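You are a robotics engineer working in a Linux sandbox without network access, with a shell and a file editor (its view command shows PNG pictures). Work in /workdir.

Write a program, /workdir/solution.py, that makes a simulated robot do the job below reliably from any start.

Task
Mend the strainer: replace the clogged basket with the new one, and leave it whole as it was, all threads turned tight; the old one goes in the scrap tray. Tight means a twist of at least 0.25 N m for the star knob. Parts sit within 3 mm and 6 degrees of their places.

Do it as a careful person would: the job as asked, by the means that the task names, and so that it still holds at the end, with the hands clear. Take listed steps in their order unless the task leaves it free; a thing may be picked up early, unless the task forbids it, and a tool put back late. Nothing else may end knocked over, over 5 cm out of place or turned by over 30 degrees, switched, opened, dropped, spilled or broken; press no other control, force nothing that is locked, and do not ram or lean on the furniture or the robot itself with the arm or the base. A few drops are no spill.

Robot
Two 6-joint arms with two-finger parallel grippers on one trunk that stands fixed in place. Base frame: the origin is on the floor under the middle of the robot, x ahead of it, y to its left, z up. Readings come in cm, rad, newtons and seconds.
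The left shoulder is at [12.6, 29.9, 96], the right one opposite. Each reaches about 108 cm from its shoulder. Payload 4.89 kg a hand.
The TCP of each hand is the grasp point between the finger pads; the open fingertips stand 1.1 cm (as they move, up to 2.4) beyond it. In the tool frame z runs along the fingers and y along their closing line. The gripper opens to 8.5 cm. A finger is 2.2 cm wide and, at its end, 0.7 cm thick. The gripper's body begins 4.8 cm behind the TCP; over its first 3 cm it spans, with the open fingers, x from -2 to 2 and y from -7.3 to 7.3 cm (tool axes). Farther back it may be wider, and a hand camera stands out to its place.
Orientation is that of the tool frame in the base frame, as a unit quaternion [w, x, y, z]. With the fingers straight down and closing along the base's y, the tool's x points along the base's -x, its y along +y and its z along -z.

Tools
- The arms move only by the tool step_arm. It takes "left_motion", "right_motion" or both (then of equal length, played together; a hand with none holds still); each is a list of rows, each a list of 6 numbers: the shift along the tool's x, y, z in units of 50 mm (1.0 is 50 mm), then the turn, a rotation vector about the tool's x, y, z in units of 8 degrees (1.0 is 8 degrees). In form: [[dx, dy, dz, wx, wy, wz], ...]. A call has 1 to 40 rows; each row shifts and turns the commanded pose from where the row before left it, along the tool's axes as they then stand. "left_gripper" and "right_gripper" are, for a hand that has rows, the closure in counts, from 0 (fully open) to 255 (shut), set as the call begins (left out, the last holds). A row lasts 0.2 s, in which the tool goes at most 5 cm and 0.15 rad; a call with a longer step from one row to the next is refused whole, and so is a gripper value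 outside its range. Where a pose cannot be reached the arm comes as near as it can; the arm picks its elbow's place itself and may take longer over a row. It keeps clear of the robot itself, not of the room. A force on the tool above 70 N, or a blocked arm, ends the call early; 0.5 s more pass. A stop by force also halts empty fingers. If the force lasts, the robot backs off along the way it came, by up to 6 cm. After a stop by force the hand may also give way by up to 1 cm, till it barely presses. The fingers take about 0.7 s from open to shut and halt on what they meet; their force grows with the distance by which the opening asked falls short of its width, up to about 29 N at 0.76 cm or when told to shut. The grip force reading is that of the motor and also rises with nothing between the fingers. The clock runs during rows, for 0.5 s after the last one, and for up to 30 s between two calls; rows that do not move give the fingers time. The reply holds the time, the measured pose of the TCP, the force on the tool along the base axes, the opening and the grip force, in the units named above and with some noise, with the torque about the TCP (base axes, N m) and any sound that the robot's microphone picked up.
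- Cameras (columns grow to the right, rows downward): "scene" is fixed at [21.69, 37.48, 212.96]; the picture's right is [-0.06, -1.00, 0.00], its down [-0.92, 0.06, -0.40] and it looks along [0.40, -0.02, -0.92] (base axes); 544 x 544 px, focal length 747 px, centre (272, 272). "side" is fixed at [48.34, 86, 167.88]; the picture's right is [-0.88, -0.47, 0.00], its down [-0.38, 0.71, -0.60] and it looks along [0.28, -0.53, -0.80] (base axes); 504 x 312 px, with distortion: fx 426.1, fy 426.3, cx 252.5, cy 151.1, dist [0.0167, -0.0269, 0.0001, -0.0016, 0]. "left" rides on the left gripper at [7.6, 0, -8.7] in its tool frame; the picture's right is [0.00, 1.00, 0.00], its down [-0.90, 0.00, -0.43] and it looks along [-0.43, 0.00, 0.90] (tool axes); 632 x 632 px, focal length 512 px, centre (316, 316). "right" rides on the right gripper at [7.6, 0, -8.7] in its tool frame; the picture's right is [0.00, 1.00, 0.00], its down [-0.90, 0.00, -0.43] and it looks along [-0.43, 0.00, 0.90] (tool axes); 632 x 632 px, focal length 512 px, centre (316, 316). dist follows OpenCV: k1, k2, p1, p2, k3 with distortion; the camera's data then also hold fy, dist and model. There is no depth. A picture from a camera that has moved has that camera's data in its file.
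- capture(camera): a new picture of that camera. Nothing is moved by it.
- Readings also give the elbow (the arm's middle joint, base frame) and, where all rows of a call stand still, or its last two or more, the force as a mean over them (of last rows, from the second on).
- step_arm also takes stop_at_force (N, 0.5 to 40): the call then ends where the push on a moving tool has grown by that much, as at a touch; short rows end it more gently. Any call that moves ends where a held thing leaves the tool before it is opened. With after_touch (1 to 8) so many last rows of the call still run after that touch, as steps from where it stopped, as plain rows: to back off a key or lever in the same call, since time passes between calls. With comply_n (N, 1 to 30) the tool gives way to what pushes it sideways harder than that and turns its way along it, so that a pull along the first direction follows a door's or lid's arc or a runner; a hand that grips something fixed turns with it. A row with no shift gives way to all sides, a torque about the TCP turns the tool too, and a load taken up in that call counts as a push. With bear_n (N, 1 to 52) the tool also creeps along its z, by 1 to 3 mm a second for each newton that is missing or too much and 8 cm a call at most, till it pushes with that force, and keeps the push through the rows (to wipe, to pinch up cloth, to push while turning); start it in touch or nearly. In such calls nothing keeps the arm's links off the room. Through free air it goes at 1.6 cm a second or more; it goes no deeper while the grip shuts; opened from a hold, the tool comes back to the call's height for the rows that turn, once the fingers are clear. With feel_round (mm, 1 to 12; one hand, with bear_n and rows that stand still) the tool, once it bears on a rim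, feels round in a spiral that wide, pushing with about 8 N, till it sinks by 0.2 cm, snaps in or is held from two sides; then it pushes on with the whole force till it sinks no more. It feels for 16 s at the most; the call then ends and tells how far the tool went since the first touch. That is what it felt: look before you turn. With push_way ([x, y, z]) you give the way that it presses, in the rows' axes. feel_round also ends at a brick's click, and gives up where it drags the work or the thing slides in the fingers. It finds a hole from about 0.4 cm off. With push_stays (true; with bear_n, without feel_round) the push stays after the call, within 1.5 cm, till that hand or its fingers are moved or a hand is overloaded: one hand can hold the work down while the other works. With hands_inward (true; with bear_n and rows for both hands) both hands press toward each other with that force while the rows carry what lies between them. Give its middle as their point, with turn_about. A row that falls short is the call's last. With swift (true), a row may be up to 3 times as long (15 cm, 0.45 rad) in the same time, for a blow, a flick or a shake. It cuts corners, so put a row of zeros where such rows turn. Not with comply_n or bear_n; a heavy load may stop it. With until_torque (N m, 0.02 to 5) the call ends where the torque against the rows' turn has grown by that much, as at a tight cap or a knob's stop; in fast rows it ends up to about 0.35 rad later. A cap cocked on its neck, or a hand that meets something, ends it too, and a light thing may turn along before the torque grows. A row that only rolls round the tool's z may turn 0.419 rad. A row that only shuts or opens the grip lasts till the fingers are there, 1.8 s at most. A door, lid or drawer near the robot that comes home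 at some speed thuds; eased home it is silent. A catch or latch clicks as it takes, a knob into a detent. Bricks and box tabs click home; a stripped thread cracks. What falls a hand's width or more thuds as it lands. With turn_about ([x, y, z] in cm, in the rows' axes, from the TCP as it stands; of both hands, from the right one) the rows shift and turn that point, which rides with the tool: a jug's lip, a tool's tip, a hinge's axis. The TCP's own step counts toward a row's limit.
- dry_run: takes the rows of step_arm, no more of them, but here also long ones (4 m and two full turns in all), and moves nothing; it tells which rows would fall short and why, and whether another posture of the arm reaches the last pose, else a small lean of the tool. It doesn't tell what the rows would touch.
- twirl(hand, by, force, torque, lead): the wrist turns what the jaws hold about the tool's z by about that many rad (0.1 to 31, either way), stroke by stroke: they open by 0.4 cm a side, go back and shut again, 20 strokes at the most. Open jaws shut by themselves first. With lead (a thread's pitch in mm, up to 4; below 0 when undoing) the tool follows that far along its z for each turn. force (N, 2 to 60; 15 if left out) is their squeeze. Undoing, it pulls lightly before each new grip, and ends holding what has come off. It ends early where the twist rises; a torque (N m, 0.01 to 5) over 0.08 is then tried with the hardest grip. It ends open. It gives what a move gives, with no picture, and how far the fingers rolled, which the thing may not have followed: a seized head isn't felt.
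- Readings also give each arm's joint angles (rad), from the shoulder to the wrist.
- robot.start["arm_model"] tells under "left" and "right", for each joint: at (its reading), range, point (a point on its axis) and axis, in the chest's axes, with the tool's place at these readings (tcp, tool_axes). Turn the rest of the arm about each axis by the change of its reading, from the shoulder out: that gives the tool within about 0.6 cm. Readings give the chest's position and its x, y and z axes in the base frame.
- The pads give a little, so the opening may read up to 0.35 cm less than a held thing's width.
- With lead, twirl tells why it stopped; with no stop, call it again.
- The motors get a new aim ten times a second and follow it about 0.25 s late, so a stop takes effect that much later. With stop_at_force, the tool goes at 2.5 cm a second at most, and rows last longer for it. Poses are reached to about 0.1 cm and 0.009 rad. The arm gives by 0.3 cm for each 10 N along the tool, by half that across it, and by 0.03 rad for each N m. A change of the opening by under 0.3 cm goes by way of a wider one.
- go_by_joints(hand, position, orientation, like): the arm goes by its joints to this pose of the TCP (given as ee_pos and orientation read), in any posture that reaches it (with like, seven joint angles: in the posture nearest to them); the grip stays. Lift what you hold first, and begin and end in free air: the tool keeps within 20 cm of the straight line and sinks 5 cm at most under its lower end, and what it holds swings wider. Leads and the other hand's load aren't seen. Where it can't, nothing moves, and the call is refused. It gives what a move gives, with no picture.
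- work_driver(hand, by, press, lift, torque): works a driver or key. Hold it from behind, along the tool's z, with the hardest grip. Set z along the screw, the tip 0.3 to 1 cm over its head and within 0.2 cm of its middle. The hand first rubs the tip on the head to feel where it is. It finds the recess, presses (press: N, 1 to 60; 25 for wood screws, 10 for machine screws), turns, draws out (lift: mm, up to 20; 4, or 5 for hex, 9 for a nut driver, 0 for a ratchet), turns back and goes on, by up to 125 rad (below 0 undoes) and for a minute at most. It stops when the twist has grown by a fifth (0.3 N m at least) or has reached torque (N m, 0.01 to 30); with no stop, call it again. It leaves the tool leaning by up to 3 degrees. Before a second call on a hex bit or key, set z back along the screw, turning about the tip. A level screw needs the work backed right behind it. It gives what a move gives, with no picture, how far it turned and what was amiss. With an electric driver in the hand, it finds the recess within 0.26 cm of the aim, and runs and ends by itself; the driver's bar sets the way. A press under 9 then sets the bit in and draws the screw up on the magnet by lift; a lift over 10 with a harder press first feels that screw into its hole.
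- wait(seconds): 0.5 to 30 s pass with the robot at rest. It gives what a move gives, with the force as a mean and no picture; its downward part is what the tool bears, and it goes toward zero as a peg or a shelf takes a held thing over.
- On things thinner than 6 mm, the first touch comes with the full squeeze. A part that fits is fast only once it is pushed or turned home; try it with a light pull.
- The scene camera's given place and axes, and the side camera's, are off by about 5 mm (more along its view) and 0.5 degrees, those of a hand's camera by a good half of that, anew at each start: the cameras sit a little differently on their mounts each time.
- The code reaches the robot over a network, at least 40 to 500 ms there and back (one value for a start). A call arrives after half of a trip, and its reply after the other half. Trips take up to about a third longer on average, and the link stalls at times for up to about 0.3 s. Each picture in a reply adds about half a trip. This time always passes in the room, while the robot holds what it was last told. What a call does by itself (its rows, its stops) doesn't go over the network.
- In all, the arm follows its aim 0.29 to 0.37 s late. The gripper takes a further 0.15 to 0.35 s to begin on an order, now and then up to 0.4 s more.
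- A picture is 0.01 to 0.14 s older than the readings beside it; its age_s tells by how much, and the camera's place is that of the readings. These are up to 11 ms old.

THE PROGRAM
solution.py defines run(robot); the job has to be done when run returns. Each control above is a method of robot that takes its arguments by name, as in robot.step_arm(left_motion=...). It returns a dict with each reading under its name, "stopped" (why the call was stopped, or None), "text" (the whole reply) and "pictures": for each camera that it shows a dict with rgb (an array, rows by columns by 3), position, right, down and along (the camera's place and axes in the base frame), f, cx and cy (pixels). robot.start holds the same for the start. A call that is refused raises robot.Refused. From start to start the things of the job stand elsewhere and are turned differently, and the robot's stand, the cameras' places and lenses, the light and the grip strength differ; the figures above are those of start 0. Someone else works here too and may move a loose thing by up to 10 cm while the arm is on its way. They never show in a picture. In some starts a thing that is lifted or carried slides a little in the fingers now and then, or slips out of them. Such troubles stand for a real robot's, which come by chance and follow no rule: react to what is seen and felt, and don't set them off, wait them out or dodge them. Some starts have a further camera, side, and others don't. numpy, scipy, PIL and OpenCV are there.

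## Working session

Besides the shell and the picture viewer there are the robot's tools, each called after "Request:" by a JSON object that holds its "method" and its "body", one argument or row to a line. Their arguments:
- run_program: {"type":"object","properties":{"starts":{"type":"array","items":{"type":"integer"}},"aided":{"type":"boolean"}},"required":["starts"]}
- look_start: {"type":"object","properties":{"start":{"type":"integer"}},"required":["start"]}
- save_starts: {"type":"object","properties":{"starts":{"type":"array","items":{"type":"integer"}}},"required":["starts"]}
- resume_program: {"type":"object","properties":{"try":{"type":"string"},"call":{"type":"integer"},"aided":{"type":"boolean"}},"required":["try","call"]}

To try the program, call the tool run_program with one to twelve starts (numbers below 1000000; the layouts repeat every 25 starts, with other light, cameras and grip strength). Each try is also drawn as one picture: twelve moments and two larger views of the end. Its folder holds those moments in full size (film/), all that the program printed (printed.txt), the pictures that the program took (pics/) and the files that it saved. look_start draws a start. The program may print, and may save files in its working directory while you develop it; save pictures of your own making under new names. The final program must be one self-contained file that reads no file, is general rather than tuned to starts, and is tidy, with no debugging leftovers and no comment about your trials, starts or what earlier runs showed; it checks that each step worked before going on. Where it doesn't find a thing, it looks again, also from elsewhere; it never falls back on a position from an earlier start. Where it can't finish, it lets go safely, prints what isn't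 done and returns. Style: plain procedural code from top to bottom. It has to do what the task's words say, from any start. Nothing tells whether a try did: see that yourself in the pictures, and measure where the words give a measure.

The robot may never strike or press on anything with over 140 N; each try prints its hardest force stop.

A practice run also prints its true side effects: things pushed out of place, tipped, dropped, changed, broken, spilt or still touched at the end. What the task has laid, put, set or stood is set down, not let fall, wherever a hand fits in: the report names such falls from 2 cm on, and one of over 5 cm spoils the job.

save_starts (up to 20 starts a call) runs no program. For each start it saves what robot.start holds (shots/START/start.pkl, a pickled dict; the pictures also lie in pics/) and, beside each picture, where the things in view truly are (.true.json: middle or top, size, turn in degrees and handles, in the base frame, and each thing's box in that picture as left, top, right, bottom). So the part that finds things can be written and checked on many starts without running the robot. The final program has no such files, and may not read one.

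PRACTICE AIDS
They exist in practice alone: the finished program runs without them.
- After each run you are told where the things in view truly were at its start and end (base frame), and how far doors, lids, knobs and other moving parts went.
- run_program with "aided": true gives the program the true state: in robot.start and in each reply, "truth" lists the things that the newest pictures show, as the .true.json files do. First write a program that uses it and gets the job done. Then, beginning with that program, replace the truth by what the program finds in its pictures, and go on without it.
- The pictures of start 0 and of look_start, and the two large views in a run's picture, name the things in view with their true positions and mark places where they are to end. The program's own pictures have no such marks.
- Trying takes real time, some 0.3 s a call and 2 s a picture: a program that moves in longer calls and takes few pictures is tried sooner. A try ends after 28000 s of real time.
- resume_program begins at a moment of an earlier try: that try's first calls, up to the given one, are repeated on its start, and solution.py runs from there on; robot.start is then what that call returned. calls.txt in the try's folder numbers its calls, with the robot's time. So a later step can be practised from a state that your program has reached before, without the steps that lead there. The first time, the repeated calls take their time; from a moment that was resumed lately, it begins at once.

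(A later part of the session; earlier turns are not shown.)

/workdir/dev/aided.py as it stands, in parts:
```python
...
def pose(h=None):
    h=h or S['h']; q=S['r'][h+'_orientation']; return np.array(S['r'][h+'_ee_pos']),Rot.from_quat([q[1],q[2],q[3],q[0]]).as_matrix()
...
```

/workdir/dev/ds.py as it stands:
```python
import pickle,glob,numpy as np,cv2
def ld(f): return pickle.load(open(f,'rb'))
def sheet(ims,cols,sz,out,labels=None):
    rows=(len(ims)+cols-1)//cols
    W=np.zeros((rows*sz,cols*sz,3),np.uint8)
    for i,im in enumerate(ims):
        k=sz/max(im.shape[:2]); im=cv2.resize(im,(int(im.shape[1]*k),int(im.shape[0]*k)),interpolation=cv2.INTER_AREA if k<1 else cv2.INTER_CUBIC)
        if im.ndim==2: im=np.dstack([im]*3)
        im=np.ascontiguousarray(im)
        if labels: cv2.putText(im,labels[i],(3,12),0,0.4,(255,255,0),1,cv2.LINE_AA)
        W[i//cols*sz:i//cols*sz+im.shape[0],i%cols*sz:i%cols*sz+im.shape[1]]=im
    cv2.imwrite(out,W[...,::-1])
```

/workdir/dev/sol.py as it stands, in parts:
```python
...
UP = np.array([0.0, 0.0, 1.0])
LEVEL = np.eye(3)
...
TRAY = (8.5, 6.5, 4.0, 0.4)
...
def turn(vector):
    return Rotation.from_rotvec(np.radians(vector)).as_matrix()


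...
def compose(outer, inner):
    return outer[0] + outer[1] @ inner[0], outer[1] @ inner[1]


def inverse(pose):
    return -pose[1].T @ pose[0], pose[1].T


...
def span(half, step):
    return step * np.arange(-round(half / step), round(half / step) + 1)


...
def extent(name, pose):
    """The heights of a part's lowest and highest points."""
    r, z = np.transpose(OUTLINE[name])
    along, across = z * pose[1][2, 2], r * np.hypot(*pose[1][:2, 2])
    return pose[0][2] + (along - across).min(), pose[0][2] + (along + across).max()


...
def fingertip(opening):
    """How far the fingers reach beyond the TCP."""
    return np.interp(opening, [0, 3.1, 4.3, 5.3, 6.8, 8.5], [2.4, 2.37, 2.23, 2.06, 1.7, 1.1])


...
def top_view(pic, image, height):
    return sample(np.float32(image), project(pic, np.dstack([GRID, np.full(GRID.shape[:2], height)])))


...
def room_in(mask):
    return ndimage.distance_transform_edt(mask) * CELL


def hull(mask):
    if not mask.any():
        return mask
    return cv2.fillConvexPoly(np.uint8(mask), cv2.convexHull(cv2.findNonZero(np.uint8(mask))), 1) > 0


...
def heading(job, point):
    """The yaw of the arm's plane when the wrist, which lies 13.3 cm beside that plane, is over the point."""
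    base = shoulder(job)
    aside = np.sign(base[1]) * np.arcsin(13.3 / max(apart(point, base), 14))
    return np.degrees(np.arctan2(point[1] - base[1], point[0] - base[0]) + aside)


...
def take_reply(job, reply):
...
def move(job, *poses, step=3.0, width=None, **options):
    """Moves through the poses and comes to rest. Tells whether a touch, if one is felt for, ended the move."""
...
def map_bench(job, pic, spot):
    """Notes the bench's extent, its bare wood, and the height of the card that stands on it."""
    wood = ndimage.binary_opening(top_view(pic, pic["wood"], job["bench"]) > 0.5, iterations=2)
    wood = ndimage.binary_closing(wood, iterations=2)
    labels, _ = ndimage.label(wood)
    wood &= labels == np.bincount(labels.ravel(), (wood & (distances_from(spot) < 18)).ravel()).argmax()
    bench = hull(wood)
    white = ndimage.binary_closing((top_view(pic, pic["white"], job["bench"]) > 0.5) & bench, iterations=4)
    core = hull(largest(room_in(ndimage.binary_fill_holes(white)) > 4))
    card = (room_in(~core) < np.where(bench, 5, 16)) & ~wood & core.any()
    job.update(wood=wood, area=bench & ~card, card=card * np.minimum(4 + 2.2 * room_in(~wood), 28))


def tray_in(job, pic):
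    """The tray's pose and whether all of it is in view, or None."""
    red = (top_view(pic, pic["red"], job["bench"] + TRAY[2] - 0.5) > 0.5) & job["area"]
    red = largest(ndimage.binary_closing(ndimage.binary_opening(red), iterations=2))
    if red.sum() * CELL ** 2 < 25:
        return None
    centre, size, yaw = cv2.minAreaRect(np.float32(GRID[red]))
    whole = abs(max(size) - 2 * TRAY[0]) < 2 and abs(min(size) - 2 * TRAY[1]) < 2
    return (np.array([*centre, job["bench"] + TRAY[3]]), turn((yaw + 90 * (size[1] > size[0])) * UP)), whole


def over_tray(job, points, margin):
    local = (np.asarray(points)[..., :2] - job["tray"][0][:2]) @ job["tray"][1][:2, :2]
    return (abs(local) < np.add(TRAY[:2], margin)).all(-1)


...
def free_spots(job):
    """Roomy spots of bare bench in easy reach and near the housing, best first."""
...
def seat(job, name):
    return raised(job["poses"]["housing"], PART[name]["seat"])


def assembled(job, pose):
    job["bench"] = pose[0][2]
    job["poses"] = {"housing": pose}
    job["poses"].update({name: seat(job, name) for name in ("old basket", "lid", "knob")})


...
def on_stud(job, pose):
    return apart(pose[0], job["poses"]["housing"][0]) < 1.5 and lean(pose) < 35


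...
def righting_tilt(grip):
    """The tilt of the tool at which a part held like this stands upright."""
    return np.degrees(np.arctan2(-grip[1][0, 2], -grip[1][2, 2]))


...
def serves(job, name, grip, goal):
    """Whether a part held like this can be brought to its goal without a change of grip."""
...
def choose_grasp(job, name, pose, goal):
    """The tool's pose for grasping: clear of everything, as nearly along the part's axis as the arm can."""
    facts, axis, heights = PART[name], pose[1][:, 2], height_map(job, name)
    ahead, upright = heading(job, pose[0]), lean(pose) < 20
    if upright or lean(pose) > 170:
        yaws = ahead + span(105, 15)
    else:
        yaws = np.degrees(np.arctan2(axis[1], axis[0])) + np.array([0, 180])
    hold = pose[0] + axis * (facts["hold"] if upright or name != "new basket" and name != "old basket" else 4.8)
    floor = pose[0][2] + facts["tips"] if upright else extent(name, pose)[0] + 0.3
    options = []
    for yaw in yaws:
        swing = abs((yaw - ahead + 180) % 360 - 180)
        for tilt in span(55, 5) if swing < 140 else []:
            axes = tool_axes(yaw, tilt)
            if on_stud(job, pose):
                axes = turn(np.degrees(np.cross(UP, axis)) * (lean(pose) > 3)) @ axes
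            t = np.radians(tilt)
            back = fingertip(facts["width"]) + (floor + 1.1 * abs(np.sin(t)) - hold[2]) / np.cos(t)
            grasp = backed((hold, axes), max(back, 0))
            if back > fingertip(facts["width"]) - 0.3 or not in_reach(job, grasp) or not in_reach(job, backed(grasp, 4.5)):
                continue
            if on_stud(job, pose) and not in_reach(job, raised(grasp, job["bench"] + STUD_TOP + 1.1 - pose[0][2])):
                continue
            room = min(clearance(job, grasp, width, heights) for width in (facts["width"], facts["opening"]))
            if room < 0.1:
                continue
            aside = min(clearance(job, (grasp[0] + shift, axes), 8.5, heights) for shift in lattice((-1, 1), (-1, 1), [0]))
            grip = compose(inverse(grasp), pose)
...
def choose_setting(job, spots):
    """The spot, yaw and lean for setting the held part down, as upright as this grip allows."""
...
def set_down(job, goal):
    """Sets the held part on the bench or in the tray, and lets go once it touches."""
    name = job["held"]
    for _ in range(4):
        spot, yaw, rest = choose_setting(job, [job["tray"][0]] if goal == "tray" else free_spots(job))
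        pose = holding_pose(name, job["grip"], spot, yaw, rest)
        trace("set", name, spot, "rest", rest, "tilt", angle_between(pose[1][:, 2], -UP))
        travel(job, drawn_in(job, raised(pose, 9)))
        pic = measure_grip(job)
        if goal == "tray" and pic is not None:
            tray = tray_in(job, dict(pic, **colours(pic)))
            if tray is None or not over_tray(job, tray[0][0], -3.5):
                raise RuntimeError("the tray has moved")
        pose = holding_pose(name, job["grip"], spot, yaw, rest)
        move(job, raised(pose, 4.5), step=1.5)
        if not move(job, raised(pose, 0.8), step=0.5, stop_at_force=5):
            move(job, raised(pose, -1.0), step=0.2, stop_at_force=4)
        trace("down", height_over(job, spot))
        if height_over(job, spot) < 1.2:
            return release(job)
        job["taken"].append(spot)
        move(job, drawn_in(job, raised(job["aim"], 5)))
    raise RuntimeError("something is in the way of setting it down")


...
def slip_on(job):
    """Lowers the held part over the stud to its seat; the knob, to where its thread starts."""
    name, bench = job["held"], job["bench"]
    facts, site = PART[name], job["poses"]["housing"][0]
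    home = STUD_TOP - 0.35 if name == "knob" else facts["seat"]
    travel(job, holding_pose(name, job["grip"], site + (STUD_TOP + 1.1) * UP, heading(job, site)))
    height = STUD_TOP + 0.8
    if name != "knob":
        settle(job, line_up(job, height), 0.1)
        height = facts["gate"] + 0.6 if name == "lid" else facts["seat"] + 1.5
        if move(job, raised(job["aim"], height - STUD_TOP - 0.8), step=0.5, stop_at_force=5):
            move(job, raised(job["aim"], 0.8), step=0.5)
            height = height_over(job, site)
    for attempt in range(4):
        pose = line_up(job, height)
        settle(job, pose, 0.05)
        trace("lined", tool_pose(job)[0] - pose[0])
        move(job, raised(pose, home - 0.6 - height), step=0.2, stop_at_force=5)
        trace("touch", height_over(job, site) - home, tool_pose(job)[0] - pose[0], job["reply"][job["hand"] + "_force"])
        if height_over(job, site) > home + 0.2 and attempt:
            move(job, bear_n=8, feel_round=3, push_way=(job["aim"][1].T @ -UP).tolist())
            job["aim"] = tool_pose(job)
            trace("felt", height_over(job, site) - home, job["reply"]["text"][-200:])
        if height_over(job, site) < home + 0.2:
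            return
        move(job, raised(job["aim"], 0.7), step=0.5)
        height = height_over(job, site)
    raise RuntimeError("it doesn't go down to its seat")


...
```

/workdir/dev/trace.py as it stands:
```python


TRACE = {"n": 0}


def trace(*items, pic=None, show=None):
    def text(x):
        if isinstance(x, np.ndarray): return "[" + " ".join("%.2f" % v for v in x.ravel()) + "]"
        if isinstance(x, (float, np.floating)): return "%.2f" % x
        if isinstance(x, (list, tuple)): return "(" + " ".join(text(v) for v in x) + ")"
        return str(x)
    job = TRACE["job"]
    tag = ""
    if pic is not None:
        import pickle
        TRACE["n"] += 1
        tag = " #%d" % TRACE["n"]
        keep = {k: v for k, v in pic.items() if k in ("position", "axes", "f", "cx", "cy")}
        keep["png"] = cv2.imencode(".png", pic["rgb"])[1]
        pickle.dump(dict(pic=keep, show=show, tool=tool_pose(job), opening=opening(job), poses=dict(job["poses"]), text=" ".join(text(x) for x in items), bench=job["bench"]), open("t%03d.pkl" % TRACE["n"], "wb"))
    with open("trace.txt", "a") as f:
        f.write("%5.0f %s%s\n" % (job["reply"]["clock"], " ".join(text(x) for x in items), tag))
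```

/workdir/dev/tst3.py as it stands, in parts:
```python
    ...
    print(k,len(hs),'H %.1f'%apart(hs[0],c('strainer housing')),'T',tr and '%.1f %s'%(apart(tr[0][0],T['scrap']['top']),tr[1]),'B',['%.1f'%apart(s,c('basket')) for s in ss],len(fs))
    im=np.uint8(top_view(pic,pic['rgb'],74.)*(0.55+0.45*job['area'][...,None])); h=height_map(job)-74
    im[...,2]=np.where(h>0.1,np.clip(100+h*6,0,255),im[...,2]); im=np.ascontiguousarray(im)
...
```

View /tmp/v/a.png

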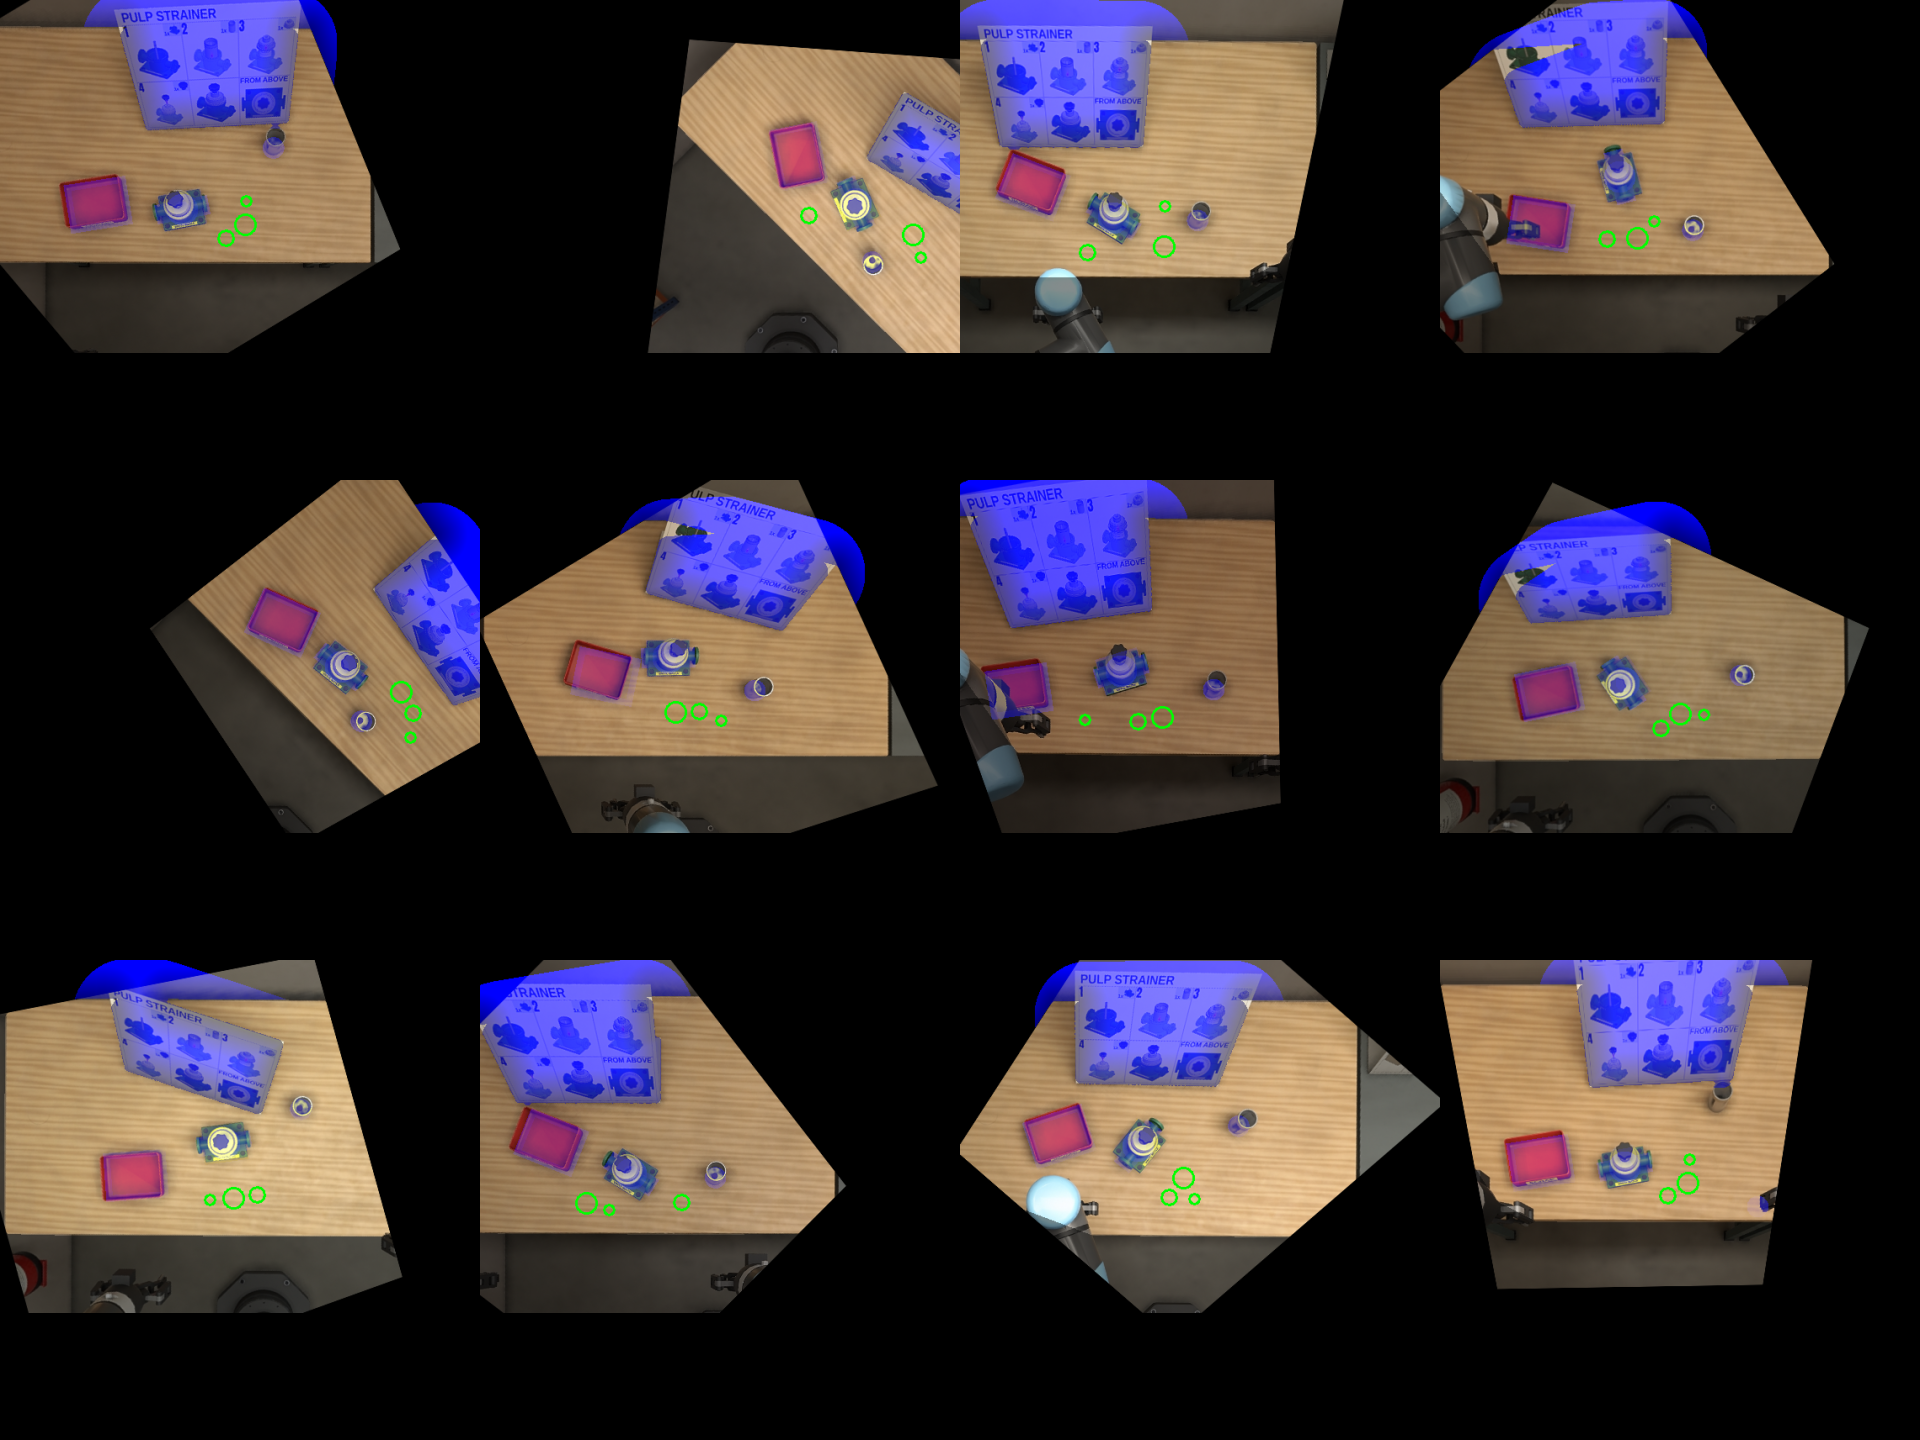

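```bash
cd /workdir/dev; python - <<'E'
s=open('part2.py').read()
def rep(a,b):
    global s
    assert a in s,a
    s=s.replace(a,b)
rep('''card = (room_in(~core) < np.where(bench, 5, 16)) & ~wood & core.any()''','''card = hull((room_in(~core) < np.where(bench, 5, 16)) & ~wood & core.any()) & ~wood''')
rep('''    red = (top_view(pic, pic["red"], job["bench"] + TRAY[2] - 0.5) > 0.5) & job["area"]
''','''    red = job["area"] & np.all([top_view(pic, pic["red"], job["bench"] + z) > 0.5 for z in (1, TRAY[2])], 0)
''')
rep('''            move(job, bear_n=8, feel_round=3, push_way=(job["aim"][1].T @ -UP).tolist())
''','''            feel = {job["hand"] + "_motion": [[0.0] * 6], "push_way": (job["aim"][1].T @ -UP).tolist()}
            take_reply(job, job["robot"].step_arm(bear_n=8, feel_round=3, **feel))
''')
rep('''    hold = pose[0] + axis * (facts["hold"] if upright or name != "new basket" and name != "old basket" else 4.8)
    floor = pose[0][2] + facts["tips"] if upright else extent(name, pose)[0] + 0.3
''','')
rep('''        for tilt in span(55, 5) if swing < 140 else []:
''','''        for tilt in [] if swing > 140 else [0] if name == "knob" and on_stud(job, pose) else span(55, 5):
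            deep = "basket" in name and not on_stud(job, pose) and (abs(tilt) > 26 or not upright)
            hold = pose[0] + axis * (5.0 if deep else facts["hold"])
            floor = pose[0][2] + facts["tips"] if upright and not deep else extent(name, pose)[0] + 0.3
''')
rep('''back > fingertip(facts["width"]) - 0.3 or''','''back > fingertip(facts["width"]) + 0.05 or''')
rep('''            if tray is None or not over_tray(job, tray[0][0], -3.5):
                raise RuntimeError("the tray has moved")
''','''            if tray is None:
                raise RuntimeError("the tray is gone")
            if not over_tray(job, tray[0][0], -4):
                job["tray"] = tray[0]
                continue
''')
open('part2.py','w').write(s)
s=open('tst3.py').read()
s=s.replace("    im=np.uint8(top_view","""    if k.isdigit() and int(k)<25:
        assembled(job,(np.array([*c('strainer housing')[:2],74.]),turn([0,0,T['strainer housing']['yaw']]))); job['poses']['new basket']=np.array([*c('basket')[:2],74.]),LEVEL
        out=[]
        for n,g in [("knob", "bench"), ("lid", "bench"), ("old basket", "tray"),("new basket", "housing"), ("lid", "housing"), ("knob", "housing")]:
          for _ in range(3):
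            try:
                P=job['poses'][n]; G=choose_grasp(job,n,P,g); job['held']=n; job['grip']=compose(inverse(G),P); ok=serves(job,n,job['grip'],g)
                out.append('%s t%.0f y%.0f%s'%(n[:3],righting_tilt(job['grip']),np.degrees(np.arctan2(-G[1][0,1],G[1][1,1]))-heading(job,P[0]),'' if ok else ' VIA'))
                if g=='housing' and ok: job['poses'][n]=seat(job,n)
                else:
                    sp,yaw,rest=choose_setting(job,[job['tray'][0]] if g=='tray' and ok else free_spots(job)); job['poses'][n]=sp,LEVEL
                    if rest: out.append('REST')
                job['held']=None
                if ok: break
            except RuntimeError as e: out.append('%s FAIL %s'%(n,e)); job['held']=None; break
        print('     ',' | '.join(out))
    im=np.uint8(top_view""")
open('tst3.py','w').write(s)
E
cat part1.py part2.py trace.py > sol.py; time python tst3.py | cut -c1-150 | head -56
```

```text
r1 3 H 1.6 T 1.4 False B ['1.3'] 12
r15 3 H 1.1 T 1.2 True B ['1.7'] 12
r8 3 H 1.0 T 0.5 True B ['0.6'] 12
r9 3 H 1.1 T 2.2 False B ['1.6'] 12
0 3 H 0.2 T 0.7 True B ['0.6', '44.0'] 12
      kno t0 y0 | lid t0 y0 | old t0 y0 | new t0 y0 | lid t0 y0 | kno t0 y0
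1 3 H 1.6 T 1.4 False B ['1.3', '52.8', '44.3', '46.8'] 12
      kno t0 y0 | lid t0 y0 | old t0 y0 | new t0 y0 | lid t0 y0 | kno t0 y0
2 3 H 0.9 T 0.9 True B ['0.4', '70.9'] 12
      kno t0 y0 | lid t0 y0 | old t0 y0 | new t10 y0 | lid t0 y0 | kno t0 y0
3 3 H 0.4 T 3.0 False B ['1.3'] 12
      kno t0 y-0 | lid t0 y-0 | old t0 y-0 | new t0 y0 | lid t0 y0 | kno t0 y0
4 3 H 1.8 T 1.5 True B ['1.8', '55.1', '68.1', '60.5'] 12
      kno t0 y-0 | lid t0 y-0 | old t5 y-0 | new t10 y-0 | lid t0 y0 | kno t0 y0
5 3 H 0.6 T 0.3 True B ['0.2', '68.5', '57.4', '56.9'] 12
      kno t0 y0 | lid t0 y0 | old t0 y0 | new t0 y-0 | lid t0 y0 | kno t0 y0
6 3 H 0.8 T 1.4 False B ['0.4'] 12
      kno t0 y0 | lid t0 y0 | old t0 y0 | new t0 y0 | lid t0 y0 | kno t0 y-0
7 3 H 0.8 T 1.6 True B ['0.9', '75.7', '19.5', '69.5'] 12
      kno t0 y0 | lid t0 y0 | old t0 y0 | new t10 y-0 | lid t0 y0 | kno t0 y-0
8 3 H 1.0 T 0.5 True B ['0.6', '20.3', '75.1', '24.7'] 12
      knob FAIL the hand can't get round it | lid FAIL the hand can't get round it | old basket FAIL the hand can't get round it | new t5 y0 | lid FAI
9 3 H 1.0 T 2.3 False B ['1.6', '24.4', '38.2', '39.3'] 12
      kno t0 y0 | lid t0 y0 | old t5 y0 | new t0 y0 | lid t0 y0 | kno t0 y0
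10 3 H 1.2 T 1.4 False B ['0.3', '54.7', '33.9'] 12
      kno t0 y0 | lid t0 y0 | old t0 y0 | new t0 y0 | lid t0 y0 | kno t0 y0
11 3 H 0.4 T 0.2 True B ['0.2', '34.3'] 12
      kno t0 y0 | lid t0 y0 | old t0 y0 | new t0 y-0 | lid t0 y-0 | kno t0 y0
12 3 H 1.0 T 2.9 False B ['1.1', '45.6'] 11
      kno t0 y-0 | lid t0 y-0 | old t15 y-0 | new t0 y0 | lid t0 y0 | kno t0 y0
13 3 H 0.3 T 3.4 False B ['1.1', '54.4', '53.3'] 12
      kno t0 y0 | lid t0 y0 | old t0 y0 | new t0 y-0 | lid t0 y-0 | kno t0 y0
14 3 H 1.3 T 0.9 True B ['0.3', '50.8', '57.2', '71.7'] 12
      kno t0 y0 | lid t0 y0 | old t0 y0 | new t0 y0 | lid t0 y0 | kno t0 y0
15 3 H 1.1 T 1.2 True B ['1.7'] 12
      kno t0 y-0 | lid t0 y-0 | old t0 y-0 | new t30 y-0 VIA | new t0 y-0 | lid t0 y0 | kno t0 y0
16 3 H 1.2 T 1.3 True B ['1.6'] 12
      kno t0 y0 | lid t0 y0 | old t0 y0 | new t5 y0 | lid t0 y0 | kno t0 y0
17 3 H 0.2 T 0.6 True B ['0.2', '55.3', '48.1', '50.3'] 12
      kno t0 y0 | lid t0 y0 | old t0 y0 | new t0 y0 | lid t0 y-0 | kno t0 y-0
18 3 H 1.8 T 1.5 True B ['1.2', '70.1'] 12
      kno t0 y0 | lid t0 y0 | old t0 y0 | new t0 y0 | lid t0 y-0 | kno t0 y0
19 3 H 0.9 T 0.1 True B ['0.1', '55.6'] 12
      kno t0 y-0 | lid t0 y-0 | old t0 y-0 | new t0 y0 | lid t0 y-0 | kno t0 y0
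20 3 H 1.6 T 1.0 True B ['1.3', '43.2', '30.1'] 12
      kno t0 y0 | lid t0 y0 | old t0 y0 | new t15 y0 | lid t0 y0 | kno t0 y0
21 3 H 1.1 T 1.2 True B ['0.8', '68.4', '81.3', '79.1'] 12
      kno t0 y0 | lid t0 y0 | old t0 y0 | new t0 y0 | lid t0 y0 | kno t0 y-0
22 3 H 0.7 T 0.4 True B ['0.4'] 12
      kno t0 y0 | lid t0 y0 | old t0 y0 | new t0 y0 | lid t0 y0 | kno t0 y0
23 3 H 1.5 T 1.1 True B ['1.0', '43.0', '40.3', '49.5'] 12
      kno t0 y0 | lid t0 y0 | old t0 y0 | new t0 y0 | lid t0 y0 | kno t0 y0
24 3 H 0.8 T 2.0 False B ['1.1'] 12
      kno t0 y0 | lid t0 y0 | old t0 y0 | new t35 y0 VIA | new t0 y-0 | lid t0 y0 | kno t0 y0
125 3 H 1.3 T 1.2 True B ['0.5'] 12
226 3 H 1.5 T 1.8 False B ['2.2', '44.3', '37.3', '35.5'] 12
real	1m37.015s
user	1m34.560s
sys	0m2.913s
```

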